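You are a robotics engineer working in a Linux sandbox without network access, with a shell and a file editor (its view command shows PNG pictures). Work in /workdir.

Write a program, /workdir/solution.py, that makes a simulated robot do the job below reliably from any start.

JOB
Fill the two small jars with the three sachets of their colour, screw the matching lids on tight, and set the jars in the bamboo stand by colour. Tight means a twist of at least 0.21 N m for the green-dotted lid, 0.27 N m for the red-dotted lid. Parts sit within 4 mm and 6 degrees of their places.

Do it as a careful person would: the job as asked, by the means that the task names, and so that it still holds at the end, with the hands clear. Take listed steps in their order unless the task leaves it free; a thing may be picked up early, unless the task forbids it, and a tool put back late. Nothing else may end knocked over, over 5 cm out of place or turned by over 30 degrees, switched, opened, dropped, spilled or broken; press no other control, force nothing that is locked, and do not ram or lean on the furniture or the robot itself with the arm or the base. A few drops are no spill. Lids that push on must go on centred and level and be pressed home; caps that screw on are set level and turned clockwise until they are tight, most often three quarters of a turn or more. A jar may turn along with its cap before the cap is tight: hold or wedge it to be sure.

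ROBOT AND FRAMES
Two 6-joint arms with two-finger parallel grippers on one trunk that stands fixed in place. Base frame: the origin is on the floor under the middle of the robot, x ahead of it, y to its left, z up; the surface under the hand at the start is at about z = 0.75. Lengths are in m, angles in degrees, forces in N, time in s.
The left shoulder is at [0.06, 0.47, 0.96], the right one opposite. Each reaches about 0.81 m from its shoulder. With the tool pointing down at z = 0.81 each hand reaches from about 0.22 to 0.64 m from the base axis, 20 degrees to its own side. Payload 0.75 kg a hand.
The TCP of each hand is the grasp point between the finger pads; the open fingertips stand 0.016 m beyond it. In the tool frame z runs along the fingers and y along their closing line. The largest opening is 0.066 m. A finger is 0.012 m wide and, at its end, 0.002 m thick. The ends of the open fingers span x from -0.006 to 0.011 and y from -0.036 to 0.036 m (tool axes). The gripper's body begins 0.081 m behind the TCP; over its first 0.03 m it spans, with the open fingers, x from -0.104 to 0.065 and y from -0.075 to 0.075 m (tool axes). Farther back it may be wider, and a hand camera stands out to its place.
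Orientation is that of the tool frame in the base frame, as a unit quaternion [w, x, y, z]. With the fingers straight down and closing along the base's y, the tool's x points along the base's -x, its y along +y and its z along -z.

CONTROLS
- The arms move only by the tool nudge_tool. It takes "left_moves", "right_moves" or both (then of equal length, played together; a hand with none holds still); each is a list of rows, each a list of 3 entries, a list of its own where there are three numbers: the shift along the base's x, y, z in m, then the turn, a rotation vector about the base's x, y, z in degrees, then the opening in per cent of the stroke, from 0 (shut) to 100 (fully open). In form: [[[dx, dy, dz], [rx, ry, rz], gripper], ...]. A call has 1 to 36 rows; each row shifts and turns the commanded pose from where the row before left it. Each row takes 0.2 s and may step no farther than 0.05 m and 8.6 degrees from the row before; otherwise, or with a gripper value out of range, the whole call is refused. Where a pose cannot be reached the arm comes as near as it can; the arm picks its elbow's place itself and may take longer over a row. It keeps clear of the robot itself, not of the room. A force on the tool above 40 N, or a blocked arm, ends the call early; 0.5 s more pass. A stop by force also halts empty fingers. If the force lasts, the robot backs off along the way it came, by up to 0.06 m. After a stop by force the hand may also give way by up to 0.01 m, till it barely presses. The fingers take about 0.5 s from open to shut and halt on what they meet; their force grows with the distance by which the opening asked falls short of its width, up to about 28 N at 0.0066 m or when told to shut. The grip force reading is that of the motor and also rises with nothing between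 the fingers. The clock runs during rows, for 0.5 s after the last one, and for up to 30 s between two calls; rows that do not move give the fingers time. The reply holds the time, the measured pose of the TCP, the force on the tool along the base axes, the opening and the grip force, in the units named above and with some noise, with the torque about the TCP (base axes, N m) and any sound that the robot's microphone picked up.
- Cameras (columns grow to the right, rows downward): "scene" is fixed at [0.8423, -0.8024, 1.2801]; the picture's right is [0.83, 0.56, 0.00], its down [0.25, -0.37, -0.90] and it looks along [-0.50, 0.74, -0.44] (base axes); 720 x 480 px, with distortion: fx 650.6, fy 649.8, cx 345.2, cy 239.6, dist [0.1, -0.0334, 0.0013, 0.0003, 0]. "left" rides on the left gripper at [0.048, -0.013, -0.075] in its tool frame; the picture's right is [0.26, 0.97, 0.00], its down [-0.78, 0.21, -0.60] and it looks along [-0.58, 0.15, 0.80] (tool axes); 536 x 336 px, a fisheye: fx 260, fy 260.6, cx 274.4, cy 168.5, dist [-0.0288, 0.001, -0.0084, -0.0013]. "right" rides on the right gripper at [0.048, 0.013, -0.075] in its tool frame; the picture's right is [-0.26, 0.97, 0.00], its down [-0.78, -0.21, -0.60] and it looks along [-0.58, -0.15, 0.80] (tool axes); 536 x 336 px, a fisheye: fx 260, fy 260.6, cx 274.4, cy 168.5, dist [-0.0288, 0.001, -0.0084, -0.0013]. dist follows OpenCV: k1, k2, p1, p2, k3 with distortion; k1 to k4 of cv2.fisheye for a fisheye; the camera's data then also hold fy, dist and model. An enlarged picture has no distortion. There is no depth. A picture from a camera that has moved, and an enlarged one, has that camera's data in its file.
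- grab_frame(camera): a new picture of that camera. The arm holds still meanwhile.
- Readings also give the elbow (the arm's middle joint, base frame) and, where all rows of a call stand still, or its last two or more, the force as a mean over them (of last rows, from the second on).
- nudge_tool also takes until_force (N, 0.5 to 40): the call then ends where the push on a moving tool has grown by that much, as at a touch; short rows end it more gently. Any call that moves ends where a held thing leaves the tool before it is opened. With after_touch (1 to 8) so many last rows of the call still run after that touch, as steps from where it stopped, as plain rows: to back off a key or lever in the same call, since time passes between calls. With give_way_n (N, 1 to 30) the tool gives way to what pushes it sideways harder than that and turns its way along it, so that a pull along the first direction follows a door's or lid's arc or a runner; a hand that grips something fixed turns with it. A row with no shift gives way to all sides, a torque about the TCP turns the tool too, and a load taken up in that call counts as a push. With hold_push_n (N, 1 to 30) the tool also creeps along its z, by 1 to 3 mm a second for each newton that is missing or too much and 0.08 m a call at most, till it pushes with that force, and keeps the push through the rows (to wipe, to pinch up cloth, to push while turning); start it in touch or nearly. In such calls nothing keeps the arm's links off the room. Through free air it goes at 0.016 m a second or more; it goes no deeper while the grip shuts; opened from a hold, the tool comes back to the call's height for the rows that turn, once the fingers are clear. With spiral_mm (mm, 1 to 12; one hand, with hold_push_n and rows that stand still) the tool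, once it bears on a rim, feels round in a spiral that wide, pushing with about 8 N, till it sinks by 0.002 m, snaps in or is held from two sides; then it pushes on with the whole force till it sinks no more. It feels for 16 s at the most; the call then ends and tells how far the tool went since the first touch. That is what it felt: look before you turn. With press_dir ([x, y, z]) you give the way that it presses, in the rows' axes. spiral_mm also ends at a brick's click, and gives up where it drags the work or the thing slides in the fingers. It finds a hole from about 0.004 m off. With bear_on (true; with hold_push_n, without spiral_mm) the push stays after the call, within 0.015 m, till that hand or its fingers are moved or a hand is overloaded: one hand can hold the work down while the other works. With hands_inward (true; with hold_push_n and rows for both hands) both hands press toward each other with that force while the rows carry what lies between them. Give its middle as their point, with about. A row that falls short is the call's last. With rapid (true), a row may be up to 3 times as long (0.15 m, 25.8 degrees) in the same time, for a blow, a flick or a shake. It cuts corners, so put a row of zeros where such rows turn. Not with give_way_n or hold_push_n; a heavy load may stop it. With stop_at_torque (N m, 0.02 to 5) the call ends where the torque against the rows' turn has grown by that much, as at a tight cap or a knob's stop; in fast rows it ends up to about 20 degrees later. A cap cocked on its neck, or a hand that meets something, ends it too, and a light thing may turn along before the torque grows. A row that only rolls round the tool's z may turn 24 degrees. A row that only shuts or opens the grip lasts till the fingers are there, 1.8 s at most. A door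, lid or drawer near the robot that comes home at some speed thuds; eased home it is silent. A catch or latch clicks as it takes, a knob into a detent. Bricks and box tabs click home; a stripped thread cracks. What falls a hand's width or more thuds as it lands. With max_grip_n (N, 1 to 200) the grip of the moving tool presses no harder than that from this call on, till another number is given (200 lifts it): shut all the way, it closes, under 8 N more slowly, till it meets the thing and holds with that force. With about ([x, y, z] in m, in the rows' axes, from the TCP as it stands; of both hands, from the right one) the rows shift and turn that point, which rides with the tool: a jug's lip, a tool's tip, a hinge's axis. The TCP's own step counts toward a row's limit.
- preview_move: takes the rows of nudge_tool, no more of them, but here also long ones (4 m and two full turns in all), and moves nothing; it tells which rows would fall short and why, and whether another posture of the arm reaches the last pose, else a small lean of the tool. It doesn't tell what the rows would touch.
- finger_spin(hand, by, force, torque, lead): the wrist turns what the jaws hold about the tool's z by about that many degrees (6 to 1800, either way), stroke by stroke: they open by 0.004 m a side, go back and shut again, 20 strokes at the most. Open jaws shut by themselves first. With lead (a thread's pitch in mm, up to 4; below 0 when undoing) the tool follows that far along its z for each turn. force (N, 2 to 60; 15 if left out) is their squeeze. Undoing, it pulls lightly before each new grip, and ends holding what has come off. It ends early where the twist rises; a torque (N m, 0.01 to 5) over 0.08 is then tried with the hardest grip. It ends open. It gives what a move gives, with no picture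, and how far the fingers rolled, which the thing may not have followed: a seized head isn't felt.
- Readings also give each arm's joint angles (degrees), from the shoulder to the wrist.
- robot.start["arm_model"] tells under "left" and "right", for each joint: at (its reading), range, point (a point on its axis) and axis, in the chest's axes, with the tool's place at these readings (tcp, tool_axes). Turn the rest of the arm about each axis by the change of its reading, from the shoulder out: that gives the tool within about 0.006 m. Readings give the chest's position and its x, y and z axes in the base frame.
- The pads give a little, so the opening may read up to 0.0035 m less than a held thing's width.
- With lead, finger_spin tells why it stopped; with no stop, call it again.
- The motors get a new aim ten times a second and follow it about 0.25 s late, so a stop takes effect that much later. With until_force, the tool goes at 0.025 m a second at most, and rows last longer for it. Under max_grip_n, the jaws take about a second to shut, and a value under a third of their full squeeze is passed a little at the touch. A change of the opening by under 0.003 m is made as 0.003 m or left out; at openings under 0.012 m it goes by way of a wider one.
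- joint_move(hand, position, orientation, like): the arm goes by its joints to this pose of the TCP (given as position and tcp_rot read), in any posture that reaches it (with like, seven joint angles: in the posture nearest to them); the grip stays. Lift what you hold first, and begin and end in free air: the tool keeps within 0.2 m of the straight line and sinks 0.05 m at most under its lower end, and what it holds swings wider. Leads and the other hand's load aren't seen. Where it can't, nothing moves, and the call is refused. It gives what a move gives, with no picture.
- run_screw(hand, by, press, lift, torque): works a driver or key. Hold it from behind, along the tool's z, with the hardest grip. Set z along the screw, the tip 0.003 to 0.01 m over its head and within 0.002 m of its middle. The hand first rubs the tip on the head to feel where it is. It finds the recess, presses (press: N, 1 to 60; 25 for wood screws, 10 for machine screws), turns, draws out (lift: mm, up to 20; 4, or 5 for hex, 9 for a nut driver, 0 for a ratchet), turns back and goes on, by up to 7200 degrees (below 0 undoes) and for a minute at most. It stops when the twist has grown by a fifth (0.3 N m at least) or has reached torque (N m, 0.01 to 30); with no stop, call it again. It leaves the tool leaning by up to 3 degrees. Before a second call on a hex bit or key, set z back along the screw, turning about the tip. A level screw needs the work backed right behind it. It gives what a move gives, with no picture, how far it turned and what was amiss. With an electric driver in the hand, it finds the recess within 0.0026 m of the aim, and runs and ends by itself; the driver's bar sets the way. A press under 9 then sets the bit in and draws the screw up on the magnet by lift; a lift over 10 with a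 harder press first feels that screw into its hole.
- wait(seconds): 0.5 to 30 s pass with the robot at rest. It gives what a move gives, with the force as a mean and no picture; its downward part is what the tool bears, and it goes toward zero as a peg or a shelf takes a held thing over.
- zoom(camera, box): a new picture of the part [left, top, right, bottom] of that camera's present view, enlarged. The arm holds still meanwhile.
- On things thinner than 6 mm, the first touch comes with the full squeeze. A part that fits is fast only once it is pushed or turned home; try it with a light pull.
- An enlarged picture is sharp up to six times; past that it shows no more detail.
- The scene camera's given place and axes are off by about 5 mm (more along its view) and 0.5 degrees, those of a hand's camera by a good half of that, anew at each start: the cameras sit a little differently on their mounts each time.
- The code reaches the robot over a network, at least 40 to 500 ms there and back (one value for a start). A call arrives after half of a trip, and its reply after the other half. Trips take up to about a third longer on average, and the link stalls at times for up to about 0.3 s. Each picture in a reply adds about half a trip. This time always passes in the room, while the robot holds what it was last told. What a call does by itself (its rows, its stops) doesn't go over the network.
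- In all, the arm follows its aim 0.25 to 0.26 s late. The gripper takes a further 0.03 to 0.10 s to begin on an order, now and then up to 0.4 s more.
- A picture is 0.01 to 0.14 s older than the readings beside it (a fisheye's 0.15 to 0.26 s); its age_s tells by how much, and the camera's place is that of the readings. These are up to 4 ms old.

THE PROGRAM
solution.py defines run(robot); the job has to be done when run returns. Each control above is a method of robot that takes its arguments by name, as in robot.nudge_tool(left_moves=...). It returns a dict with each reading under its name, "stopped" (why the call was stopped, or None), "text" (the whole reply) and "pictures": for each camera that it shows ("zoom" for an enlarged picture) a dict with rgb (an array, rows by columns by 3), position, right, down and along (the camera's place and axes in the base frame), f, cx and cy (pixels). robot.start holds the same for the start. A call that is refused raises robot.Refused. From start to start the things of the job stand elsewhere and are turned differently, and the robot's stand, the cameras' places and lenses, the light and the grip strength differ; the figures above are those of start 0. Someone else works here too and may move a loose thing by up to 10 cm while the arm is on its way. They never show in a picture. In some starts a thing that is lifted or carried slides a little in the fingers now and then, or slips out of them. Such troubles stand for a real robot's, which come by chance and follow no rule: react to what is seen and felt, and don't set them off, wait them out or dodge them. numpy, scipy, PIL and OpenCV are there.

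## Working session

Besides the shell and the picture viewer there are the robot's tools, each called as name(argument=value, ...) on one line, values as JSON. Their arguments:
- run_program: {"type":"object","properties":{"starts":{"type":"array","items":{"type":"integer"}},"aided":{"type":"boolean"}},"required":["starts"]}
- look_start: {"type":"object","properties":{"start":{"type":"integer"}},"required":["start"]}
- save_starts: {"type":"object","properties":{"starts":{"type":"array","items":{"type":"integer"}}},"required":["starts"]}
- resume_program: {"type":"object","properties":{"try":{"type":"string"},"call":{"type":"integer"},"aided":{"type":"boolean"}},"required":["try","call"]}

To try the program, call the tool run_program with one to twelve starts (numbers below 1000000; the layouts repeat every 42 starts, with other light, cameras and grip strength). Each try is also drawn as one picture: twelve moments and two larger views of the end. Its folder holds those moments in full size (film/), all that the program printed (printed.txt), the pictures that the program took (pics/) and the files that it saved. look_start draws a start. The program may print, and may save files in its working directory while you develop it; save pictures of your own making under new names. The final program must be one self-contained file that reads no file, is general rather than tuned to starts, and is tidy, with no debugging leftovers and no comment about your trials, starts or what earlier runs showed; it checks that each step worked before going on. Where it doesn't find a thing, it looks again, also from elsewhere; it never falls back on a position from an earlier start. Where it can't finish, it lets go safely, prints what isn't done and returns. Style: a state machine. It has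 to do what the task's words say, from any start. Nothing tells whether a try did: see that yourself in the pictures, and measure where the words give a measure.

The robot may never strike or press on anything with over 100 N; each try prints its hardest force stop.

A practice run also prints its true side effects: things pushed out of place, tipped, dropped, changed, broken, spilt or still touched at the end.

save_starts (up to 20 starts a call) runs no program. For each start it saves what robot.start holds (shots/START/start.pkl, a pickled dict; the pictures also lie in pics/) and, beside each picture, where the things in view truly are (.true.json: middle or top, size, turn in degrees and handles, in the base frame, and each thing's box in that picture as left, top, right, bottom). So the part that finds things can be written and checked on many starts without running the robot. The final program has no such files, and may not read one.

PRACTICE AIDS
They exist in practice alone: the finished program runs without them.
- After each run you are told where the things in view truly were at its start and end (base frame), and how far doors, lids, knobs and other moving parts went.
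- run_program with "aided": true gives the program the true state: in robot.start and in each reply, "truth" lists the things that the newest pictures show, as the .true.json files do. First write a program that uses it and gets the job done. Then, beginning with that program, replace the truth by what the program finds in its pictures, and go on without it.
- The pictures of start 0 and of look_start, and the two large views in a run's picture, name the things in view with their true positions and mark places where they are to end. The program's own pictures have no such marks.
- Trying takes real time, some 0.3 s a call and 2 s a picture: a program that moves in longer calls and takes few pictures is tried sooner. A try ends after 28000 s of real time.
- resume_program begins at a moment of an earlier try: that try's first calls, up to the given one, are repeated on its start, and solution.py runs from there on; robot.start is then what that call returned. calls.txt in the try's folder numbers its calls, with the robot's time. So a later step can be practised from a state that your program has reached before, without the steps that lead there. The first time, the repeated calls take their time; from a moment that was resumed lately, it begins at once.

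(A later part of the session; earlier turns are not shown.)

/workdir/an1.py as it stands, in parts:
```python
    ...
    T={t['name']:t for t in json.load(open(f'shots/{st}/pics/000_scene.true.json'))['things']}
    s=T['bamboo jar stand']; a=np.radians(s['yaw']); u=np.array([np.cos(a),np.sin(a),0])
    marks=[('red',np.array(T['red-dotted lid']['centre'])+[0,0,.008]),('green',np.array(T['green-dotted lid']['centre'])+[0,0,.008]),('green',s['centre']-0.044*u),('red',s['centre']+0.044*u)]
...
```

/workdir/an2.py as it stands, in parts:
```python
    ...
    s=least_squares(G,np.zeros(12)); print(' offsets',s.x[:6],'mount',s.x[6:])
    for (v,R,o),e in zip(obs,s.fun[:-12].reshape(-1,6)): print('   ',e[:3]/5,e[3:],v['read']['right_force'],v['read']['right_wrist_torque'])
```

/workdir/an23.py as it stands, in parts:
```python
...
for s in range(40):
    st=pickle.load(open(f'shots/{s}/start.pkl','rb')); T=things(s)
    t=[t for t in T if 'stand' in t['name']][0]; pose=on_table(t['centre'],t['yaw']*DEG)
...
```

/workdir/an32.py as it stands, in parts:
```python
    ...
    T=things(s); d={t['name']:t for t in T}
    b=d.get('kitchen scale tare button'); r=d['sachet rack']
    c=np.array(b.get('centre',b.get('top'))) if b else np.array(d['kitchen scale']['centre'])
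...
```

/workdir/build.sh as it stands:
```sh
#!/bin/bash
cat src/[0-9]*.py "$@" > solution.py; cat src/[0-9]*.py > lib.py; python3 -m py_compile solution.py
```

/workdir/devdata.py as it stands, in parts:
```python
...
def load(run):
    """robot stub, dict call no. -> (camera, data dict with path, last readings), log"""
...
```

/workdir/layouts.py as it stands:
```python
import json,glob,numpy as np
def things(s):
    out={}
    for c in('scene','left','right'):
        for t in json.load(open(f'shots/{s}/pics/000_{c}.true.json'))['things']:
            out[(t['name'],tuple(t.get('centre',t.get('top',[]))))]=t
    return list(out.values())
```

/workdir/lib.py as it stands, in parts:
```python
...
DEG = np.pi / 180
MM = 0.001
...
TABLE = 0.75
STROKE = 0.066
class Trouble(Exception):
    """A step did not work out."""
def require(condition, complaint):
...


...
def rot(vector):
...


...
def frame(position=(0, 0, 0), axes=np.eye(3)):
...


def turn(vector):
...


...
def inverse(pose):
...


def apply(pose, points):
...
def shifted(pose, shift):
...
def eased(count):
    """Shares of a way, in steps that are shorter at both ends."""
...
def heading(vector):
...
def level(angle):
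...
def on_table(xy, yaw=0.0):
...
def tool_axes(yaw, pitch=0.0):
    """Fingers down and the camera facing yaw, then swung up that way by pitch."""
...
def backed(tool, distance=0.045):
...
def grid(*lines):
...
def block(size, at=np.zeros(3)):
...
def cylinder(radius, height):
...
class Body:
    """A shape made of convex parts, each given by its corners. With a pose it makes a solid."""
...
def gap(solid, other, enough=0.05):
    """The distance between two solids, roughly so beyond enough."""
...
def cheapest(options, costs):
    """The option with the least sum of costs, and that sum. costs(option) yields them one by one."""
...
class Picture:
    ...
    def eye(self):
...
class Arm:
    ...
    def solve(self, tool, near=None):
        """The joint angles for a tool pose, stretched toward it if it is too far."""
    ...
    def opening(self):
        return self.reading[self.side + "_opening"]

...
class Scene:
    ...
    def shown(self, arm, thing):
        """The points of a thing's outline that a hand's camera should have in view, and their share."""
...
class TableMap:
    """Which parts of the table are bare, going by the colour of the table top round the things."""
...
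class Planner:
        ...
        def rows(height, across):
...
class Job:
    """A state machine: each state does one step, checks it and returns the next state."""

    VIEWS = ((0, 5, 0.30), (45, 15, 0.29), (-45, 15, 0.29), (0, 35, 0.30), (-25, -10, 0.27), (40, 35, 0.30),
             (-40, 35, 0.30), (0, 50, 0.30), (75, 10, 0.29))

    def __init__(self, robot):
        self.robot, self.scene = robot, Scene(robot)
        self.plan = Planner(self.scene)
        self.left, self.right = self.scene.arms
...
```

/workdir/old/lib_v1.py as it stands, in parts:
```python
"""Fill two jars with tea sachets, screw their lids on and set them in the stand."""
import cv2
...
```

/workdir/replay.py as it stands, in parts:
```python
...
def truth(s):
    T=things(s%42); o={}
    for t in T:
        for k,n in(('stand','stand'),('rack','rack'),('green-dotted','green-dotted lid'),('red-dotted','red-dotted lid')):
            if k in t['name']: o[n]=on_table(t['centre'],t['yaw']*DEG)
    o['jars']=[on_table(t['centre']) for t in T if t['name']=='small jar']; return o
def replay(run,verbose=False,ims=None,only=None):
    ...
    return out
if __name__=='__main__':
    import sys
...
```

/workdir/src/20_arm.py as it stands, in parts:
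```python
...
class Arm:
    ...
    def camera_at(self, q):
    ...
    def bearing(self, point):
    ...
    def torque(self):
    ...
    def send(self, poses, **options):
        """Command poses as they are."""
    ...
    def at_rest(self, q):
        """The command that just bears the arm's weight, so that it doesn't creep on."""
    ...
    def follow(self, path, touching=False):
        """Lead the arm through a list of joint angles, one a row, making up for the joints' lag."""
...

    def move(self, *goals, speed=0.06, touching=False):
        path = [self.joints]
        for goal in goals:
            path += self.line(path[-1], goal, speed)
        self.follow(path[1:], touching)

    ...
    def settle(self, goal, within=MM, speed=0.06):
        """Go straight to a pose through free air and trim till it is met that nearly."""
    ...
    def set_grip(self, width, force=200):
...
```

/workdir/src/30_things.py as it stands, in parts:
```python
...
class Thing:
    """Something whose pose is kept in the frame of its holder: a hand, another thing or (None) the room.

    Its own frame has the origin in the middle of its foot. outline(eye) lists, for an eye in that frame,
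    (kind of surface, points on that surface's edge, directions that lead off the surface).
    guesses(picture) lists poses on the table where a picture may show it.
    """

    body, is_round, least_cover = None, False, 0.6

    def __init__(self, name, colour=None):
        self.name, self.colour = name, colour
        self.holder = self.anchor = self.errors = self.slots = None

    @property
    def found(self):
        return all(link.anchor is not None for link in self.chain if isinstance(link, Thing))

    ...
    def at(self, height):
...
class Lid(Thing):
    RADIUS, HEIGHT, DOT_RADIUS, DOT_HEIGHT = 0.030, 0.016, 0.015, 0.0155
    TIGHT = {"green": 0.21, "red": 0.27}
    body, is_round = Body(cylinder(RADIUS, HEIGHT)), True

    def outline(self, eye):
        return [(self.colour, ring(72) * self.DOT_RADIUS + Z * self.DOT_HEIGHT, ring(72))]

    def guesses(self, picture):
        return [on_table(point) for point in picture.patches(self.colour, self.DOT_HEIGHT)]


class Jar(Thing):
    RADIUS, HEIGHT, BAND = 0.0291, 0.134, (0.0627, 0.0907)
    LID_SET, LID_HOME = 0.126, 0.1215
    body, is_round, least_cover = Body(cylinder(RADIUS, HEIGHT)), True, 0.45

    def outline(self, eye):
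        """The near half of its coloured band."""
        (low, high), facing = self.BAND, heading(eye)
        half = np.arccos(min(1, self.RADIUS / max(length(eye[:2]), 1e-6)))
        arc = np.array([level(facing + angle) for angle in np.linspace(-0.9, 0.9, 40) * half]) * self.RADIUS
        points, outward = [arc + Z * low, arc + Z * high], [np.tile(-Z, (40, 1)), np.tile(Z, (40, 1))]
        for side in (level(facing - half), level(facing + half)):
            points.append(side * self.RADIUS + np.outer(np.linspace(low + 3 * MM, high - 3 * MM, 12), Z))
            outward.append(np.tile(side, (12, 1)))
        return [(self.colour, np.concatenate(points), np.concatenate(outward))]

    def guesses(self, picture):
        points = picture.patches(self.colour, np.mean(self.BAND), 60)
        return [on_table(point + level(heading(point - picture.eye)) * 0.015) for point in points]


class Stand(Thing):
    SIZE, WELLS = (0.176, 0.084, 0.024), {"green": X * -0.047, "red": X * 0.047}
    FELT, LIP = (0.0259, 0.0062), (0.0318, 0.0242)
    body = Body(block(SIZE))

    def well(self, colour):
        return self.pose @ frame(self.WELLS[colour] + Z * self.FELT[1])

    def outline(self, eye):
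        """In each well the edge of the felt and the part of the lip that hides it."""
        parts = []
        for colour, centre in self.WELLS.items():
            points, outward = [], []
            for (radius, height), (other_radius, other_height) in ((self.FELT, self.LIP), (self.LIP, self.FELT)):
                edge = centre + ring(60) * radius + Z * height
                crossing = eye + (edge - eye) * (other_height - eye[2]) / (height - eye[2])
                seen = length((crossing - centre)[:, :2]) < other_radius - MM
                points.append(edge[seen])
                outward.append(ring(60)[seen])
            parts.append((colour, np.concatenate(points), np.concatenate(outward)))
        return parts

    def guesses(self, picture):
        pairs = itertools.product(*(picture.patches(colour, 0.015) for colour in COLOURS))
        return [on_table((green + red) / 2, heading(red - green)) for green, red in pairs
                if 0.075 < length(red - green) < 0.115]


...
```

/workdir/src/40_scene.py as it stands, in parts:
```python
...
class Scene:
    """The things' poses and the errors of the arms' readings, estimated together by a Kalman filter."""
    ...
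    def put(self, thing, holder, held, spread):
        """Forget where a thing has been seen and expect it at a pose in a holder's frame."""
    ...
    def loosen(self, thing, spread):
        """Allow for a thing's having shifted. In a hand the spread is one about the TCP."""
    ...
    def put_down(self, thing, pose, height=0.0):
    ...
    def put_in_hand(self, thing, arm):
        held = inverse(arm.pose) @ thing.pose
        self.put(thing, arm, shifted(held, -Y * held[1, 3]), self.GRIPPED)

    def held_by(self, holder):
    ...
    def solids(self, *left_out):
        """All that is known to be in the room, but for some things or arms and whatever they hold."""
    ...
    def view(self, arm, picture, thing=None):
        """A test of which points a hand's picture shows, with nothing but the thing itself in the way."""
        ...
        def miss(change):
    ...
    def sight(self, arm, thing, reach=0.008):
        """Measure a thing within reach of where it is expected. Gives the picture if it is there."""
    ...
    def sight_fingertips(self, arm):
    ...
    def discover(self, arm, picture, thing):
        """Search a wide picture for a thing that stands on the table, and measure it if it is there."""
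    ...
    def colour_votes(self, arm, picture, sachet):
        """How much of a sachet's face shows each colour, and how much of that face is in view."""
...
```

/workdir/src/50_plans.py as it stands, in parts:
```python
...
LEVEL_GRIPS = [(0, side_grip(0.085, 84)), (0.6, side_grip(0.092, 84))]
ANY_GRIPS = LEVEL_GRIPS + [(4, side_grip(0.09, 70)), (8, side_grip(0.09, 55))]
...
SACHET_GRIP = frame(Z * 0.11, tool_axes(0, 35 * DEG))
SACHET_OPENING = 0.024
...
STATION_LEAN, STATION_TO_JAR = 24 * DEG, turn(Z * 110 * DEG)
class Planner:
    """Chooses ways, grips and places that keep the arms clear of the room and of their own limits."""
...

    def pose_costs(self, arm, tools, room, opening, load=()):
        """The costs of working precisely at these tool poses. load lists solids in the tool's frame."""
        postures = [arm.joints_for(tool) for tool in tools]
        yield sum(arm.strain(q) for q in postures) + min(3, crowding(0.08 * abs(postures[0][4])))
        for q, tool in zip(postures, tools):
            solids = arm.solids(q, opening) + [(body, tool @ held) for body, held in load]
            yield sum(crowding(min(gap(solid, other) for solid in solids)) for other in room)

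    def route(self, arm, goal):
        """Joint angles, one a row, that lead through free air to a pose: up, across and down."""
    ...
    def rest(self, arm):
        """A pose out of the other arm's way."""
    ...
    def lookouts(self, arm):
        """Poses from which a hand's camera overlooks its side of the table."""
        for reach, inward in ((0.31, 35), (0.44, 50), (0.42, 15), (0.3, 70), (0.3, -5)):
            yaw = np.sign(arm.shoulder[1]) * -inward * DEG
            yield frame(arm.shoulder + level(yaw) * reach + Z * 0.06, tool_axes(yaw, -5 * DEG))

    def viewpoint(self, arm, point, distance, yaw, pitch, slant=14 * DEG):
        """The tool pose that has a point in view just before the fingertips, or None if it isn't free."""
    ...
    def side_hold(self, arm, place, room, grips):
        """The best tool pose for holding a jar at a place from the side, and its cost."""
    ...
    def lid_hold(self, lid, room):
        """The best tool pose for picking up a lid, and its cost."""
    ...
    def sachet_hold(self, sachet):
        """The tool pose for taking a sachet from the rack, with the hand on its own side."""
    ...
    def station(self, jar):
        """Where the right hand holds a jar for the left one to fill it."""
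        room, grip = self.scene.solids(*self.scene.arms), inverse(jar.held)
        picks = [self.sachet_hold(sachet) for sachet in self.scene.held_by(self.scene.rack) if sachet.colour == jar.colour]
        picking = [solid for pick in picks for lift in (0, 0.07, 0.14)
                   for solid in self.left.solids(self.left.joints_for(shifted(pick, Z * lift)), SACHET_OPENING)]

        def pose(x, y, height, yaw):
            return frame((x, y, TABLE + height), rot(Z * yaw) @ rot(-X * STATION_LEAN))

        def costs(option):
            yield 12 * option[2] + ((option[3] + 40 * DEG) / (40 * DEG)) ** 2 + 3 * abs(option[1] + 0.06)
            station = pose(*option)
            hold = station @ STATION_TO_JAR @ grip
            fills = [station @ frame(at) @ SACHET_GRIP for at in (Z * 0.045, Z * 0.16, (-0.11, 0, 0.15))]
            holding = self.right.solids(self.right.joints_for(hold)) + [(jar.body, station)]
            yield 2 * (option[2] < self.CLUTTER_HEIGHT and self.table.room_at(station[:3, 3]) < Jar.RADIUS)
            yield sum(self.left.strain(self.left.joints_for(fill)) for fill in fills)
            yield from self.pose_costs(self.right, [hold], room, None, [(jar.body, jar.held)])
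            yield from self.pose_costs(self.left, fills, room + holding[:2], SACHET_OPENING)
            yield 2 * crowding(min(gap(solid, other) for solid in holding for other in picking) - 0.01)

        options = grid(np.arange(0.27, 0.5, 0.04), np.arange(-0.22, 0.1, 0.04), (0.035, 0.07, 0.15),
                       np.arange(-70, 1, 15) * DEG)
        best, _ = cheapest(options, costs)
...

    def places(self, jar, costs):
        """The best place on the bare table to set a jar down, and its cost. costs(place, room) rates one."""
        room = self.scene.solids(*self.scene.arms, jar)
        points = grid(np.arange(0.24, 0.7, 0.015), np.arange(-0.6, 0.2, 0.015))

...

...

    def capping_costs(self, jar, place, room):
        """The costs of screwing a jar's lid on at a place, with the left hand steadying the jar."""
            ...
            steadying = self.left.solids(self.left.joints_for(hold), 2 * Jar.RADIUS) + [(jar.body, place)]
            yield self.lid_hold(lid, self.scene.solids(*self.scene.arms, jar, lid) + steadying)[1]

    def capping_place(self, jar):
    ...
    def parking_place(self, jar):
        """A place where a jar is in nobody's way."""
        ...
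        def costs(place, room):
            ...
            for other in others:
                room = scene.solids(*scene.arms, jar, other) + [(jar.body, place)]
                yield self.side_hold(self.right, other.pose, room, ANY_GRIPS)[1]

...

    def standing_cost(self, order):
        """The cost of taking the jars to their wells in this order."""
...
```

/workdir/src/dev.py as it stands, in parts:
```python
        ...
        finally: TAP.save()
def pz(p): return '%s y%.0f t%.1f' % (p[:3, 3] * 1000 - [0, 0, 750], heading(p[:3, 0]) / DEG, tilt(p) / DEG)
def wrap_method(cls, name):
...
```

View /workdir/tmp/m.png

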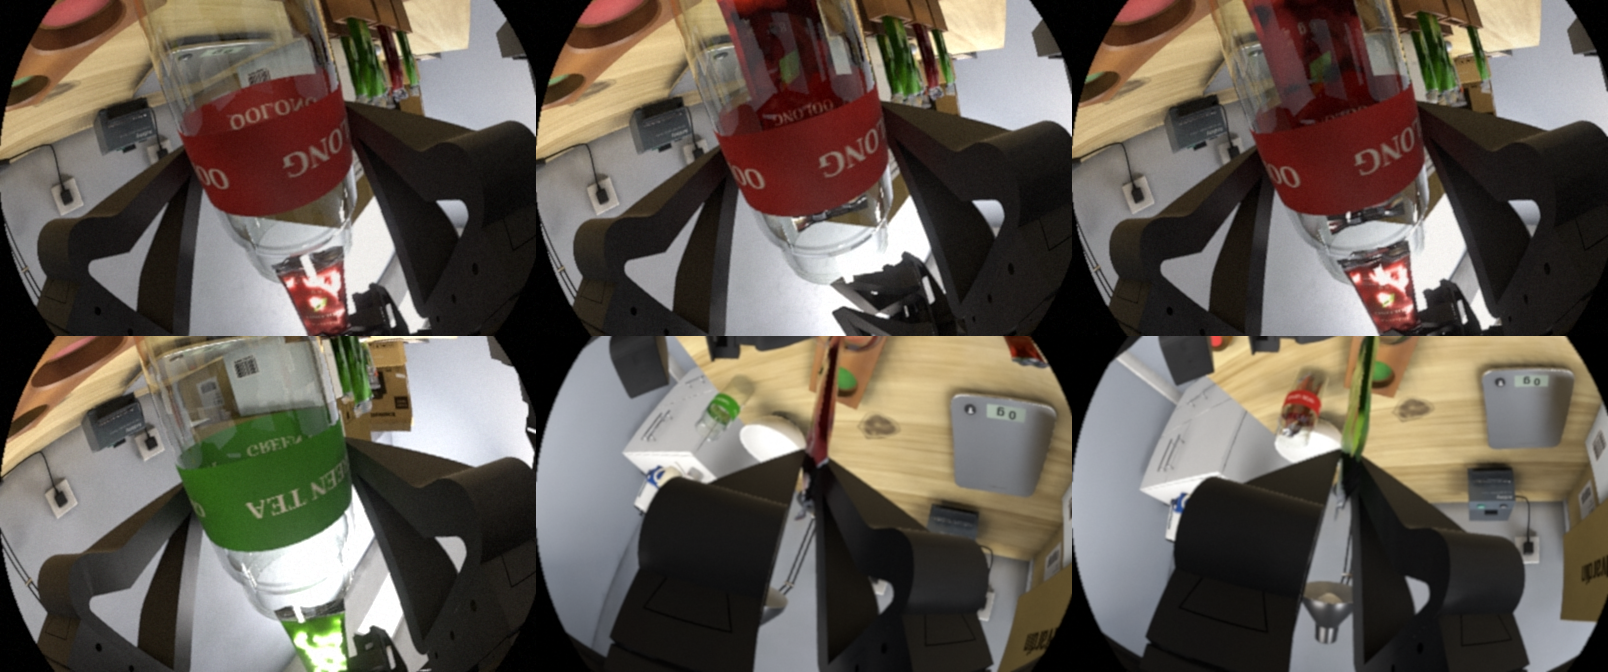

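```bash
cd /workdir && cat > src/55_scout.py <<'EOF'
# ---------------------------------------------------------------- looking about

class Scout:
    """Takes the hand cameras about to find the things and to keep track of them."""

    VIEWS = ((0, 5, 0.30), (45, 15, 0.29), (-25, 15, 0.29), (0, 35, 0.30), (25, -10, 0.27), (40, 35, 0.30),
             (-20, -10, 0.27), (0, 50, 0.30), (70, 10, 0.29), (15, 25, 0.38), (15, 55, 0.4))

    def __init__(self, scene, plan):
        self.scene, self.plan = scene, plan
        self.wide_views, self.knows_fingers = [], set()

    def travel(self, arm, goal):
        if arm.miss(goal) > 3 * MM:
            arm.follow(self.plan.route(arm, goal))

    def withdraw(self, arm):
        self.travel(arm, self.plan.rest(arm))

    def look(self, arm):
        self.wide_views.append((arm, arm.look()))
        return self.wide_views[-1][1]

    def look_round(self, arm, point, count):
        """Take a hand's camera to one free viewpoint of a point after another."""
        for aside, pitch, distance in self.VIEWS:
            yaw = arm.bearing(point) + np.sign(arm.shoulder[1]) * aside * DEG
            tool = self.plan.viewpoint(arm, point, distance, yaw, pitch * DEG)
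            if count and tool is not None and tool[2, 3] > TABLE + 0.16:
                self.travel(arm, tool)
                count -= 1
                yield

    def search(self, arm, things):
        """Look over the table from one lookout after another till the things are found."""
        for lookout in self.plan.lookouts(arm):
            if all(thing.found for thing in things):
                break
            self.travel(arm, lookout)
            picture = self.look(arm)
            if arm not in self.knows_fingers and self.scene.sight_fingertips(arm):
                self.knows_fingers.add(arm)
            for thing in things:
                if not thing.found:
                    picture.pose = arm.camera_at(picture.joints)
                    self.scene.discover(arm, picture, thing)

    def check(self, arm, thing):
        """Measure a thing from a good viewpoint, and tell whether it is still about where it was."""
        return any(self.scene.sight(arm, thing, 0.012) for _ in self.look_round(arm, thing.at(0.03), 3))

    def calibrate(self, arm, things):
        """Seeing the same things from several sides reveals the errors of an arm's readings."""
        for _ in self.look_round(arm, np.mean([thing.at(0.02) for thing in things[:3]], 0), 5):
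            self.look(arm)
            for thing in self.scene.loose:
                if thing.found and (thing in things or thing is self.scene.stand):
                    self.scene.sight(arm, thing, 0.025)

    def read_colours(self, arm):
        """Tell the sachets' colours from the arm's wide pictures."""
        votes = np.zeros((len(self.scene.sachets), 3))
        for _, picture in [view for view in self.wide_views if view[0] is arm][-5:]:
            picture.pose = arm.camera_at(picture.joints)
            votes += [self.scene.colour_votes(arm, picture, sachet) for sachet in self.scene.sachets]
        greenness = (votes[:, 0] - votes[:, 1]) / (votes[:, 2] + 0.01)
        require(np.sum(greenness > 0.1) == np.sum(greenness < -0.1) == 3, "the sachets' colours aren't plain")
        for sachet, value in zip(self.scene.sachets, greenness):
            sachet.colour = "green" if value > 0 else "red"


EOF
cat > src/60_job.py <<'EOF'
# ---------------------------------------------------------------- the job

class Job:
    """A state machine: each state does one step, checks it and returns the next state."""

    MOST_STEPS, MOST_TROUBLES = 150, 14

    # For the first, second and third sachet: its way into the jar, as (toward the lower wall, height of its foot).
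    WAYS_IN = (((-0.002, 0.146), (-0.002, 0.127), (0.004, 0.122)),
               ((-0.003, 0.146), (-0.004, 0.127), (-0.004, 0.116), (0.001, 0.108)),
               ((-0.005, 0.146), (-0.006, 0.128), (-0.007, 0.114)))

    def __init__(self, robot):
        self.robot, self.scene = robot, Scene(robot)
        self.plan = Planner(self.scene)
        self.scout = Scout(self.scene, self.plan)
        self.left, self.right = self.scene.arms
        self.jars = list(self.scene.jars.values())
        self.jar = self.sachet = None
        self.tight, self.troubles = set(), 0

    def run(self):
        state = self.survey
        for _ in range(self.MOST_STEPS):
            try:
                state = state()
            except (Trouble, self.robot.Refused) as trouble:
                print(f"{state.__name__}: {trouble}")
                self.troubles += 1
                state = self.recover if self.troubles < self.MOST_TROUBLES else None
            if state is None:
                break
        self.finish()

    # -- what is left to do

    def sachets_for(self, jar):
        return [sachet for sachet in self.scene.sachets if sachet.colour in (jar.colour, None) and sachet.holder is not jar]

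    def unfilled(self):
        return [jar for jar in self.jars if self.sachets_for(jar)]

    def uncapped(self):
        return [jar for jar in self.jars if jar not in self.tight]

    def unplaced(self):
        return [jar for jar in self.jars if jar.holder is not self.scene.stand]

    # -- steps that several states share

    def reach_round(self, arm, thing, tool, distance=0.045):
        """Bring the open fingers round a thing, after a last look at it from close by."""
        expected = thing.at(tool[2, 3] - thing.at(0)[2])
        height = tool[2, 3] - thing.at(0)[2]
        self.scout.travel(arm, backed(tool, distance))
        require(self.scene.sight(arm, thing), f"the {thing.name} isn't where it was")
        tool = shifted(tool, thing.at(height) - expected)
        arm.settle(backed(tool, distance), 1.5 * MM)
        arm.settle(tool)

    def shut_on(self, arm, thing):
        arm.set_grip(0, thing.grip_force)
        require(self.feels(arm, thing), f"the {arm.side} hand hasn't got the {thing.name}")

    @staticmethod
    def feels(arm, thing):
        return -4 * MM < arm.opening - thing.width < 2 * MM

    def let_go(self, arm, opening=STROKE):
        """Open a hand and back it off the way it points."""
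        arm.set_grip(opening)
        arm.move(backed(arm.pose, 0.05), touching=True)

    # -- states

    def survey(self):
        scene, scout = self.scene, self.scout
        for arm, other, things in ((self.right, self.left, scene.loose[:-1]), (self.left, self.right, [scene.rack])):
            scout.withdraw(other)
            scout.search(arm, things)
            require(any(thing.found for thing in things), f"the {things[0].name} isn't found")
            scout.calibrate(arm, [thing for thing in things if thing.found])
        scout.read_colours(self.left)
        scout.search(self.left, scene.loose)
        for thing in scene.loose:
            require(thing.found, f"the {thing.name} isn't found")
        self.plan.table = TableMap(scene, scout.wide_views)
        return self.choose_step

    def choose_step(self):
        """Both jars are filled, then both are capped, then both go into the stand."""
        for thing in self.scene.held_by(self.right):
            self.jar = self.scene.jars[thing.colour]
            if isinstance(thing, Lid):
                return self.steady_jar
            return self.present_jar if thing in self.unfilled() else self.put_jar
        if self.unfilled():
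            self.jar = self.plan.easiest(self.unfilled())
        elif self.uncapped():
            self.jar, ready = self.plan.next_to_cap(self.uncapped())
            if ready:
                return self.steady_jar
        elif self.unplaced():
            self.jar = self.plan.next_to_stand(self.unplaced())
        else:
            return self.inspect
        return self.take_jar

    def take_jar(self):
        right, jar = self.right, self.jar
        self.scout.withdraw(self.left)
        right.set_grip(STROKE)
        if not self.uncapped():
            require(self.scout.check(right, self.scene.stand), "the stand isn't where it was")
        tool, _ = self.plan.side_hold(right, jar.pose, self.plan.room(jar), LEVEL_GRIPS if self.unfilled() else ANY_GRIPS)
        require(tool is not None, f"there is no room to grip the {jar.name}")
        self.reach_round(right, jar, tool)
        self.shut_on(right, jar)
        self.scene.put_in_hand(jar, right)
        right.move(shifted(right.pose, Z * 0.025), touching=True)
        require(self.feels(right, jar) and self.scene.sight(right, jar), f"the {jar.name} hasn't come along")
        return self.choose_step

    def present_jar(self):
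        station = self.plan.station(self.jar)
        self.scout.travel(self.right, station @ STATION_TO_JAR @ inverse(self.jar.held))
        require(self.feels(self.right, self.jar), f"the {self.jar.name} has slipped out")
        return self.pick_sachet

    def pick_sachet(self):
        left = self.left
        for self.sachet in self.scene.held_by(left):
            return self.insert_sachet
        self.sachet = self.sachets_for(self.jar)[0]
        left.set_grip(SACHET_OPENING)
        require(self.scout.check(left, self.scene.rack), "the rack isn't where it was")
        tool = self.plan.sachet_hold(self.sachet)
        self.scout.travel(left, backed(tool))
        left.settle(backed(tool), 1.5 * MM)
        left.settle(tool)
        self.shut_on(left, self.sachet)
        self.scene.put_in_hand(self.sachet, left)
        left.move(shifted(left.pose, Z * 0.055), touching=True)
        require(self.feels(left, self.sachet), "the sachet hasn't come along")
        return self.insert_sachet

    def insert_sachet(self):
        left, jar, sachet, scene = self.left, self.jar, self.sachet, self.scene
        way_in = self.WAYS_IN[3 - len(self.sachets_for(jar))]

        def tool(aside, height, along=0.0):
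            return jar.pose @ inverse(STATION_TO_JAR) @ frame((along, aside, height)) @ SACHET_GRIP

        self.scout.travel(left, tool(0, 0.15, -0.11))
        require(self.feels(left, sachet), "the sachet has slipped out")
        require(scene.sight(self.right, jar), f"the {jar.name} isn't seen in the hand")
        scene.sight(left, jar)
        left.move(tool(*way_in[0]), speed=0.12)
        left.settle(tool(*way_in[0]), 0.7 * MM)
        PEEK(self)
        for point in way_in[1:] + ((way_in[-1][0], 0.095), (way_in[-1][0], 0.045)):
            left.move(tool(*point), speed=0.03, touching=True)
            if (inverse(jar.pose) @ left.pose @ inverse(SACHET_GRIP))[2, 3] > point[1] + 3.5 * MM:
                left.move(tool(*way_in[0]), touching=True)
                raise Trouble("the sachet has met something in the jar's mouth")
        left.set_grip(0.02)
        scene.put(sachet, jar, frame(), scene.FIXED)
        left.move(tool(point[0], 0.09), touching=True)
        PEEK(self)
        return self.pick_sachet if self.sachets_for(jar) else self.put_jar

    def put_jar(self):
        """Set the held jar where it is needed next."""
        right, jar, scene = self.right, self.jar, self.scene
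        self.scout.withdraw(self.left)
        require(self.feels(right, jar) and scene.sight(right, jar), f"the {jar.name} isn't in the hand")
        place = None
        if not self.uncapped() and self.plan.next_to_stand(self.unplaced()) is jar:
            return self.stand_jar
        if not self.unfilled() and jar in self.uncapped():
            place, _ = self.plan.capping_place(jar)
        if place is None:
            place, _ = self.plan.parking_place(jar)
        require(place is not None, f"there is no room to set the {jar.name} down")
        place = self.hover(place, 0.012)
        self.lower(place)
        scene.put_down(jar, jar.pose)
        self.let_go(right)
        require(scene.sight(right, jar), f"the {jar.name} doesn't stand where it was put")
        return self.choose_step

    def hover(self, place, height):
        """Carry the jar to a height over a place. Gives the place, turned the way the jar faces."""
        right, jar = self.right, self.jar
        tool, _ = self.plan.side_hold(right, place, self.plan.room(jar), [(0, inverse(jar.held))])
        require(tool is not None, f"there is no room for the hand with the {jar.name}")
        place = tool @ jar.held
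        self.scout.travel(right, shifted(tool, Z * (height + 0.01)))
        require(self.feels(right, jar) and self.scene.sight(right, jar), f"the {jar.name} has slipped out")
        right.settle(shifted(place, Z * height) @ inverse(jar.held), 1.5 * MM)
        return place

    def lower(self, place, beyond=0.004):
        """Lower the jar till it bears on something. Gives how high over the place that is."""
        self.right.move(shifted(place, -Z * beyond) @ inverse(self.jar.held), speed=0.025, touching=True)
        return self.jar.at(0)[2] - place[2, 3]

    def steady_jar(self):
        left, jar = self.left, self.jar
        self.scout.withdraw(self.right)
        left.set_grip(STROKE)
        tool, _ = self.plan.side_hold(left, jar.pose, self.plan.room(jar), LEVEL_GRIPS)
        require(tool is not None, f"there is no room to steady the {jar.name}")
        self.reach_round(left, jar, tool)
        self.shut_on(left, jar)
        self.scene.loosen(jar, self.scene.STANDING / 20)
        require(self.scene.sight(left, jar), f"the {jar.name} isn't seen in the hand")
        return self.set_lid if self.scene.lids[jar.colour].holder else self.pick_lid

    def pick_lid(self):
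        right, lid = self.right, self.scene.lids[self.jar.colour]
        right.set_grip(STROKE)
        tool, _ = self.plan.lid_hold(lid, self.scene.solids(right, lid))
        require(tool is not None, f"there is no room to grip the {lid.name}")
        self.reach_round(right, lid, tool, 0.04)
        self.shut_on(right, lid)
        self.scene.put_in_hand(lid, right)
        right.move(shifted(right.pose, Z * 0.03), touching=True)
        require(self.feels(right, lid) and self.scene.sight(right, lid), f"the {lid.name} hasn't come along")
        return self.set_lid

    def set_lid(self):
        right, jar, scene = self.right, self.jar, self.scene
        lid = scene.lids[jar.colour]
        require(self.scout.check(right, jar), f"the {jar.name} isn't seen")
        require(self.feels(right, lid) and scene.sight(right, lid), f"the {lid.name} has slipped out")

        def tool(height):
            return frame(jar.at(Jar.LID_SET + height), rot(Z * (right.bearing(jar.at(0)) + 150 * DEG))) @ inverse(lid.held)

        self.scout.travel(right, tool(0.03))
        require(self.feels(right, lid) and scene.sight(right, lid), f"the {lid.name} has slipped out")
        right.settle(tool(0.014), 0.6 * MM)
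        right.move(tool(-0.003), speed=0.02, touching=True)
        height = lid.at(0)[2] - jar.at(Jar.LID_SET)[2]
        if height > 3.5 * MM:
            right.move(tool(0.03), touching=True)
            raise Trouble(f"the {lid.name} hasn't gone over the neck")
        return self.screw_lid

    def screw_lid(self):
        right, jar, scene = self.right, self.jar, self.scene
        lid = scene.lids[jar.colour]
        for _ in range(3):
            if self.twist_stroke(Lid.TIGHT[jar.colour]):
                break
            right.set_grip(STROKE)
            right.send([right.at_rest(right.joints)])
            right.follow(right.roll_to(-150 * DEG))
            self.shut_on(right, lid)
        else:
            raise Trouble(f"the {lid.name} doesn't get tight")
        right.send([right.at_rest(right.joints)])
        scene.put(lid, jar, frame(Z * Jar.LID_HOME), np.r_[[0.5 * MM] * 3, [0.5 * DEG] * 3])
        self.let_go(right)
        scene.loosen(jar, scene.STANDING / 8)
        scene.sight(self.left, jar)
        require(scene.sight(right, lid), f"the {lid.name} isn't seen on its jar")
        self.tight.add(jar)
        self.let_go(self.left)
        scene.sight(self.left, jar)
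        return self.choose_step

    def twist_stroke(self, needed):
        """Turn the lid as far as the wrist goes, under a light press. Tells whether it has become tight."""
        right, running, twists = self.right, [], []
        command = shifted(right.at_rest(right.joints), -Z * 0.007)
        while right.joints[5] < 155 * DEG:
            free = np.median(running) if len(running) > 2 else 0.09
            step = (3 if twists and twists[-1] > free + 0.07 else 12) * DEG
            command = shifted(command, -Z * 0.0036 * step / (2 * np.pi)) @ turn(Z * step)
            right.send([command])
            twists.append(right.torque[2])
            running += twists[-1:] * bool(twists[-1] < 0.17)
            if len(twists) > 1 and min(twists[-2:]) > free + needed + 0.07:
                return True
        return False

    def stand_jar(self):
        right, jar, scene = self.right, self.jar, self.scene
        place = self.hover(scene.stand.well(jar.colour), 0.03)
        for _ in self.scout.look_round(self.left, place[:3, 3] + Z * 0.05, 2):
            if scene.sight(self.left, scene.stand) and scene.sight(self.left, jar):
                break
        place = frame(scene.stand.well(jar.colour)[:3, 3], place[:3, :3])
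        right.settle(shifted(place, Z * 0.026) @ inverse(jar.held), 0.7 * MM)
        if self.lower(shifted(place, Z * 0.008), 0) > 4 * MM:
            right.move(shifted(place, Z * 0.03) @ inverse(jar.held), touching=True)
            raise Trouble(f"the {jar.name} hasn't gone into its well")
        self.lower(place)
        scene.put(jar, scene.stand, inverse(scene.stand.pose) @ place, np.r_[MM, MM, 0.3 * MM, 0.2 * DEG, 0.2 * DEG, 0.2])
        self.let_go(right)
        require(scene.sight(right, jar), f"the {jar.name} doesn't stand in its well")
        return self.choose_step

    def inspect(self):
        return None

    def recover(self):
        return self.choose_step

    def finish(self):
        for arm in self.scene.arms:
            self.scout.withdraw(arm)
        for jars, what in ((self.unfilled(), "filled"), (self.uncapped(), "capped"), (self.unplaced(), "in the stand")):
            for jar in jars:
                print(f"Not done: the {jar.name} isn't {what}.")


def run(robot):
    Job(robot).run()
EOF
python3 - <<'EOF'
import re
p='/workdir/src/30_things.py'; s=open(p).read()
s=s.replace('''    body, is_round, least_cover = None, False, 0.6
''','''    body, width, is_round, least_cover, grip_force = None, None, False, 0.6, 200
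''')
s=s.replace("body, is_round = Body(cylinder(RADIUS, HEIGHT)), True\n","body, width, is_round = Body(cylinder(RADIUS, HEIGHT)), 2 * RADIUS, True\n")
s=s.replace("body, is_round, least_cover = Body(cylinder(RADIUS, HEIGHT)), True, 0.45","body, width, is_round, least_cover = Body(cylinder(RADIUS, HEIGHT)), 2 * RADIUS, True, 0.45")
s=s.replace('''    body = Body(block(SIZE))


class Fingertips''','''    body, width, grip_force = Body(block(SIZE)), SIZE[1], 8


class Fingertips''')
open(p,'w').write(s)
p='/workdir/src/40_scene.py'; s=open(p).read()
s=s.replace('''        held = inverse(arm.pose) @ thing.pose
        self.put''','''        """A round thing's x is made the way the hand faces."""
        held = inverse(arm.pose) @ thing.pose
        held = held @ turn(Z * heading(held[2, :3] - held[0, :3]) * thing.is_round)
        self.put''')
open(p,'w').write(s)
p='/workdir/src/20_arm.py'; s=open(p).read()
s=s.replace('''    def move(self, *goals''','''    def roll_to(self, angle):
        """Joint angles, one a row, that turn the last joint alone."""
        change = np.eye(6)[5] * (angle - self.joints[5])
        return [self.joints + change * share for share in eased(int(abs(change[5]) / (6 * DEG)) + 1)]

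    def move(self, *goals''')
open(p,'w').write(s)
p='/workdir/src/50_plans.py'; s=open(p).read()
s=s.replace('''        for reach, inward in ((0.31, 35), (0.44, 50), (0.42, 15), (0.3, 70), (0.3, -5)):
            yaw = np.sign(arm.shoulder[1]) * -inward * DEG
            yield frame(arm.shoulder + level(yaw) * reach + Z * 0.06, tool_axes(yaw, -5 * DEG))
''','''        for reach, inward, pitch in ((0.3, 40, -5), (0.3, 55, 20), (0.24, 15, -10), (0.24, 15, 20), (0.3, 70, 0), (0.36, 55, 35)):
            yaw = np.sign(arm.shoulder[1]) * -inward * DEG
            yield frame(arm.shoulder + level(yaw) * reach + Z * 0.06, tool_axes(yaw, pitch * DEG))
''')
s=s.replace('''    def pose_costs(self''','''    def room(self, *left_out):
        return self.scene.solids(*self.scene.arms, *left_out)

    def pose_costs(self''')
s=s.replace("self.scene.solids(*self.scene.arms), inverse","self.room(), inverse").replace("self.scene.solids(*self.scene.arms, jar)","self.room(jar)").replace("self.scene.solids(*self.scene.arms, jar, lid)","self.room(jar, lid)").replace("scene.solids(*scene.arms, jar, other)","self.room(jar, other)")
i=s.index("    def standing_cost")
s=s[:i]+'''    def easiest(self, jars):
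        return min(jars, key=lambda jar: self.side_hold(self.right, jar.pose, self.room(jar), LEVEL_GRIPS)[1])

    def next_to_cap(self, jars):
        """The jar to go on with, and whether it can be capped where it stands or has to be moved."""
        jar, cost = cheapest(jars, lambda jar: self.capping_costs(jar, jar.pose, self.room(jar)))
        if cost < 25:
            return jar, True
        jar = self.easiest(jars)
        if self.capping_place(jar)[0] is None:
            jar, = set(self.scene.jars.values()) - {jar}
        return jar, False

    def next_to_stand(self, jars):
        """The jar to begin with, so that neither is in the way of the other."""
        def costs(order):
            poses = {jar: jar.pose for jar in self.scene.jars.values()}
            for jar in order:
                room = self.room(*poses) + [(other.body, pose) for other, pose in poses.items() if other is not jar]
                poses[jar] = self.scene.stand.well(jar.colour)
                for place in [poses[jar]] + [jar.pose] * (not jar.holder):
                    yield self.side_hold(self.right, place, room, ANY_GRIPS)[1] - 3 * (order[0].holder is not None)

        order, _ = cheapest(itertools.permutations(jars), costs)
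        return order[0] if order else None


'''
open(p,'w').write(s)
EOF
cat >> src/dev.py <<'EOF'
def PEEK(job): pass
EOF
./build.sh
```

```text
(no output)
```

```bash
cd /workdir && python3 - <<'EOF'
p='/workdir/src/50_plans.py'; s=open(p).read()
s=s.replace("""            poses = {jar: jar.pose for jar in self.scene.jars.values()}
            for jar in order:""","""            yield 6 * (not order[0].holder)
            poses = {jar: jar.pose for jar in self.scene.jars.values()}
            for jar in order:""").replace("[1] - 3 * (order[0].holder is not None)","[1]")
open(p,'w').write(s)
EOF
./build.sh
cat > fake.py <<'EOF'
"""Kinematic dry run of the job against the true layouts: logic, planning time and clearances."""
import lib, sys, time, pickle
from lib import *
from layouts import things
np.set_printoptions(suppress=True,linewidth=220,precision=1)
lib.PEEK=lambda job: None
def pz(p): return '%s y%.0f' % (np.round(p[:3, 3] * 1000 - [0, 0, 750]), heading(p[:3, 0]) / DEG)
class Rb:
    class Refused(Exception): pass
def world(s):
    T=things(s); d={t['name']:t for t in T}; b=d.get('kitchen scale tare button')
    btn=np.array(b['centre'][:2]) if b else np.array(d['kitchen scale']['centre'][:2])-[0.083,0.06]
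    clutter={'box':(Body(block((0.215,0.28,0.37))),on_table(btn+[0.084,0.372],-2*DEG)),'scale':(Body(block((0.22,0.17,0.02))),on_table(btn+[0.083,0.06],3*DEG)),
             'bowl':(Body(cylinder(0.075,0.068)),on_table(btn+[0.073,-0.37]))}
    return T,d,btn,clutter
def dry(s,verbose=False,swap=False,hook=None):
    T,d,btn,clutter=world(s); r=Rb(); r.start=pickle.load(open(f'shots/{s}/start.pkl','rb')); job=Job(r); sc=job.scene
    jars=[t for t in T if t['name']=='small jar']; jars.sort(key=lambda t:t['centre'][1],reverse=swap)
    true={sc.stand:d['bamboo jar stand'],sc.rack:d['sachet rack'],sc.lids['green']:d['green-dotted lid'],sc.lids['red']:d['red-dotted lid'],sc.jars['green']:jars[0],sc.jars['red']:jars[1]}
    worst={}; state=['']; rows=[0]; twisted=[0]; trace=[]
    for arm in sc.arms:
        arm.reading=dict(arm.reading)
        def follow(path,touching=False,arm=arm):
            rows[0]+=len(path)+6
            for q in path:
                so=arm.solids(q); so+=[(t.body,so[0][1]@t.held) for t in sc.held_by(arm)]
                for n,c in clutter.items():
                    g=min(gap(x,c) for x in so)
                    if g<worst.get(n,(1,))[0]: worst[n]=(g,state[0],arm.side)
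                if not path: continue
                m=min((q-arm.LOW).min(),(arm.HIGH-q).min())
                if m<0: print('   LIMIT',state[0],arm.side,q/DEG); break
            if path: arm.joints=path[-1]
        def send(poses,arm=arm,**k):
            q=arm.solve(poses[-1],arm.joints); dq=q[5]-arm.joints[5]; arm.joints=np.r_[arm.joints[:5],q[5]]; twisted[0]+=max(dq,0); rows[0]+=3
            arm.reading['right_wrist_torque']=[0,0,0.09+max(0,twisted[0]/DEG-350)*0.02]
        def set_grip(w,force=200,arm=arm):
            arm.reading[arm.side+'_opening']=w if w else 0.006 if force<10 else 0.058; rows[0]+=5
        arm.follow,arm.send,arm.set_grip=follow,send,set_grip; arm.look=lambda arm=arm: None
    def sight(arm,th,reach=0):
        sh=sc.shown(arm,th)[1] if th not in sc.sachets else 1
        if sh<0.3 and verbose: print('      not shown',arm.side,th.name,round(sh,2))
        return sh>=0.3
    sc.sight=sight; sc.sight_fingertips=lambda arm: True
    def search(arm,ths):
        for lookout in list(job.plan.lookouts(arm))[:2]:
            if all(t.found for t in ths) and arm is job.left: return
            job.scout.travel(arm,lookout)
            for t in ths: sc.put_down(t,on_table(true[t]['centre'],true[t]['yaw']*DEG))
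    job.scout.search=search
    def colours(arm):
        for i,x in enumerate(sc.sachets): x.colour='green' if i in(0,3,4) else 'red'
    job.scout.read_colours=colours
    def table(scene,views):
        t=TableMap.__new__(TableMap); cells=grid(*t.LINES,[TABLE+MM]); bare=(cells[:,0]>btn[0]+EDGE[0])&(cells[:,1]>btn[1]+EDGE[1])
        for body,pose in list(clutter.values())+[(x.body,x.pose) for x in sc.loose[:0]]: bare&=body.distance(apply(inverse(pose),cells))>0.01
        t.room=cv2.distanceTransform(bare.astype(np.uint8).reshape([len(l) for l in t.LINES]),cv2.DIST_L2,5)*t.CELL-t.CELL/2; return t
    lib.TableMap=table
    st=job.survey; slow=0; t0=time.process_time()
    for n in range(70):
        state[0]=st.__name__; t=time.process_time()
        if st.__name__=='set_lid': twisted[0]=0
        if hook: hook(job,st)
        try: nx=st()
        except Trouble as e: print(s,'TROUBLE',st.__name__,e); break
        dt=time.process_time()-t; slow=max(slow,dt)
        if st.__name__ in('take_jar','put_jar','steady_jar','stand_jar'): trace.append(st.__name__[:3]+job.jar.colour[0].upper())
        if verbose: print(st.__name__,job.jar and job.jar.name,'%.1fs'%dt,job.jar and pz(job.jar.pose),'L',np.round(job.left.joints/DEG),'R',np.round(job.right.joints/DEG))
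        st=nx
        if st is None or st.__name__=='inspect': break
    print(s,'done' if not job.unplaced() else 'FAIL',' '.join(trace),'cpu %.0f slowest %.1f sim %.0f'%(time.process_time()-t0,slow,rows[0]*0.2),{k:(round(v[0]*1000),)+v[1:] for k,v in worst.items() if v[0]<0.012},flush=True)
    return job
EDGE=(-0.31,-0.58)
if __name__=='__main__':
    for s in sys.argv[2:]: dry(int(s),'v' in sys.argv[1],'s' in sys.argv[1])
EOF
OMP_NUM_THREADS=1 python3 fake.py v 2
```

```text
      not shown right red-dotted lid 0.0
      not shown left stand 0.21
      not shown left stand 0.0
survey None 0.2s None L [-42.  32.  64.  -4.  94. -23.] R [ 20. -22. 120.   0.  82.   0.]
choose_step green jar 0.0s [ 501. -362.    0.] y7 L [-42.  32.  64.  -4.  94. -23.] R [ 20. -22. 120.   0.  82.   0.]
take_jar green jar 0.2s [ 501. -362.   25.] y28 L [-20. -22. 120.   0.  82.   0.] R [  3.  33. 138. -26. -76.   4.]
choose_step green jar 0.0s [ 501. -362.   25.] y28 L [-20. -22. 120.   0.  82.   0.] R [  3.  33. 138. -26. -76.   4.]
present_jar green jar 0.1s [310. -60.  35.] y72 L [-20. -22. 120.   0.  82.   0.] R [ 50.  24. 122. -39. -32.  32.]
pick_sachet green jar 0.1s [310. -60.  35.] y72 L [-28.   5. 120. -44.  44.  86.] R [ 50.  24. 122. -39. -32.  32.]
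insert_sachet green jar 0.1s [310. -60.  35.] y72 L [-53.  18.  94. -23.  30.  -4.] R [ 50.  24. 122. -39. -32.  32.]
pick_sachet green jar 0.1s [310. -60.  35.] y72 L [-31.  16. 104. -40.  46.  79.] R [ 50.  24. 122. -39. -32.  32.]
insert_sachet green jar 0.1s [310. -60.  35.] y72 L [-53.  18.  93. -23.  30.  -5.] R [ 50.  24. 122. -39. -32.  32.]
pick_sachet green jar 0.1s [310. -60.  35.] y72 L [-41.  16. 103. -38.  40.  68.] R [ 50.  24. 122. -39. -32.  32.]
insert_sachet green jar 0.1s [310. -60.  35.] y72 L [-54.  18.  93. -21.  31.  -7.] R [ 50.  24. 122. -39. -32.  32.]
put_jar green jar 3.4s [ 480. -495.    0.] y-3 L [-20. -22. 120.   0.  82.   0.] R [ -3.  41. 154.   0. -99.   0.]
choose_step red jar 0.0s [ 495. -266.    0.] y0 L [-20. -22. 120.   0.  82.   0.] R [ -3.  41. 154.   0. -99.   0.]
take_jar red jar 0.1s [ 495. -266.   25.] y39 L [-20. -22. 120.   0.  82.   0.] R [ 15.  35. 133. -25. -72.   5.]
choose_step red jar 0.0s [ 495. -266.   25.] y39 L [-20. -22. 120.   0.  82.   0.] R [ 15.  35. 133. -25. -72.   5.]
present_jar red jar 0.1s [310. -60.  35.] y72 L [-20. -22. 120.   0.  82.   0.] R [ 50.  24. 122. -39. -32.  32.]
pick_sachet red jar 0.0s [310. -60.  35.] y72 L [-24.  11. 111. -43.  48.  87.] R [ 50.  24. 122. -39. -32.  32.]
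insert_sachet red jar 0.1s [310. -60.  35.] y72 L [-53.  18.  94. -23.  30.  -4.] R [ 50.  24. 122. -39. -32.  32.]
pick_sachet red jar 0.0s [310. -60.  35.] y72 L [-35.  10. 112. -42.  41.  78.] R [ 50.  24. 122. -39. -32.  32.]
insert_sachet red jar 0.0s [310. -60.  35.] y72 L [-53.  18.  93. -23.  30.  -5.] R [ 50.  24. 122. -39. -32.  32.]
pick_sachet red jar 0.0s [310. -60.  35.] y72 L [-37.  22.  95. -37.  45.  70.] R [ 50.  24. 122. -39. -32.  32.]
insert_sachet red jar 0.0s [310. -60.  35.] y72 L [-54.  18.  93. -21.  31.  -7.] R [ 50.  24. 122. -39. -32.  32.]
put_jar red jar 2.3s [285. -90.   0.] y80 L [-20. -22. 120.   0.  82.   0.] R [ 35.  39. 143. -45. -85.  -1.]
choose_step red jar 0.0s [285. -90.   0.] y80 L [-20. -22. 120.   0.  82.   0.] R [ 35.  39. 143. -45. -85.  -1.]
steady_jar red jar 0.2s [285. -90.   0.] y80 L [-61.  48. 103.  25. -57. -12.] R [ 20. -22. 120.   0.  82.   0.]
pick_lid red jar 0.0s [285. -90.   0.] y80 L [-61.  48. 103.  25. -57. -12.] R [ 23.  12. 131.   0.  37. -30.]
      not shown right red jar 0.17
      not shown right red jar 0.0
      not shown right red jar 0.03
2 TROUBLE set_lid the red jar isn't seen
2 FAIL takG putG takR putR steR cpu 7 slowest 3.4 sim 370 {}
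```

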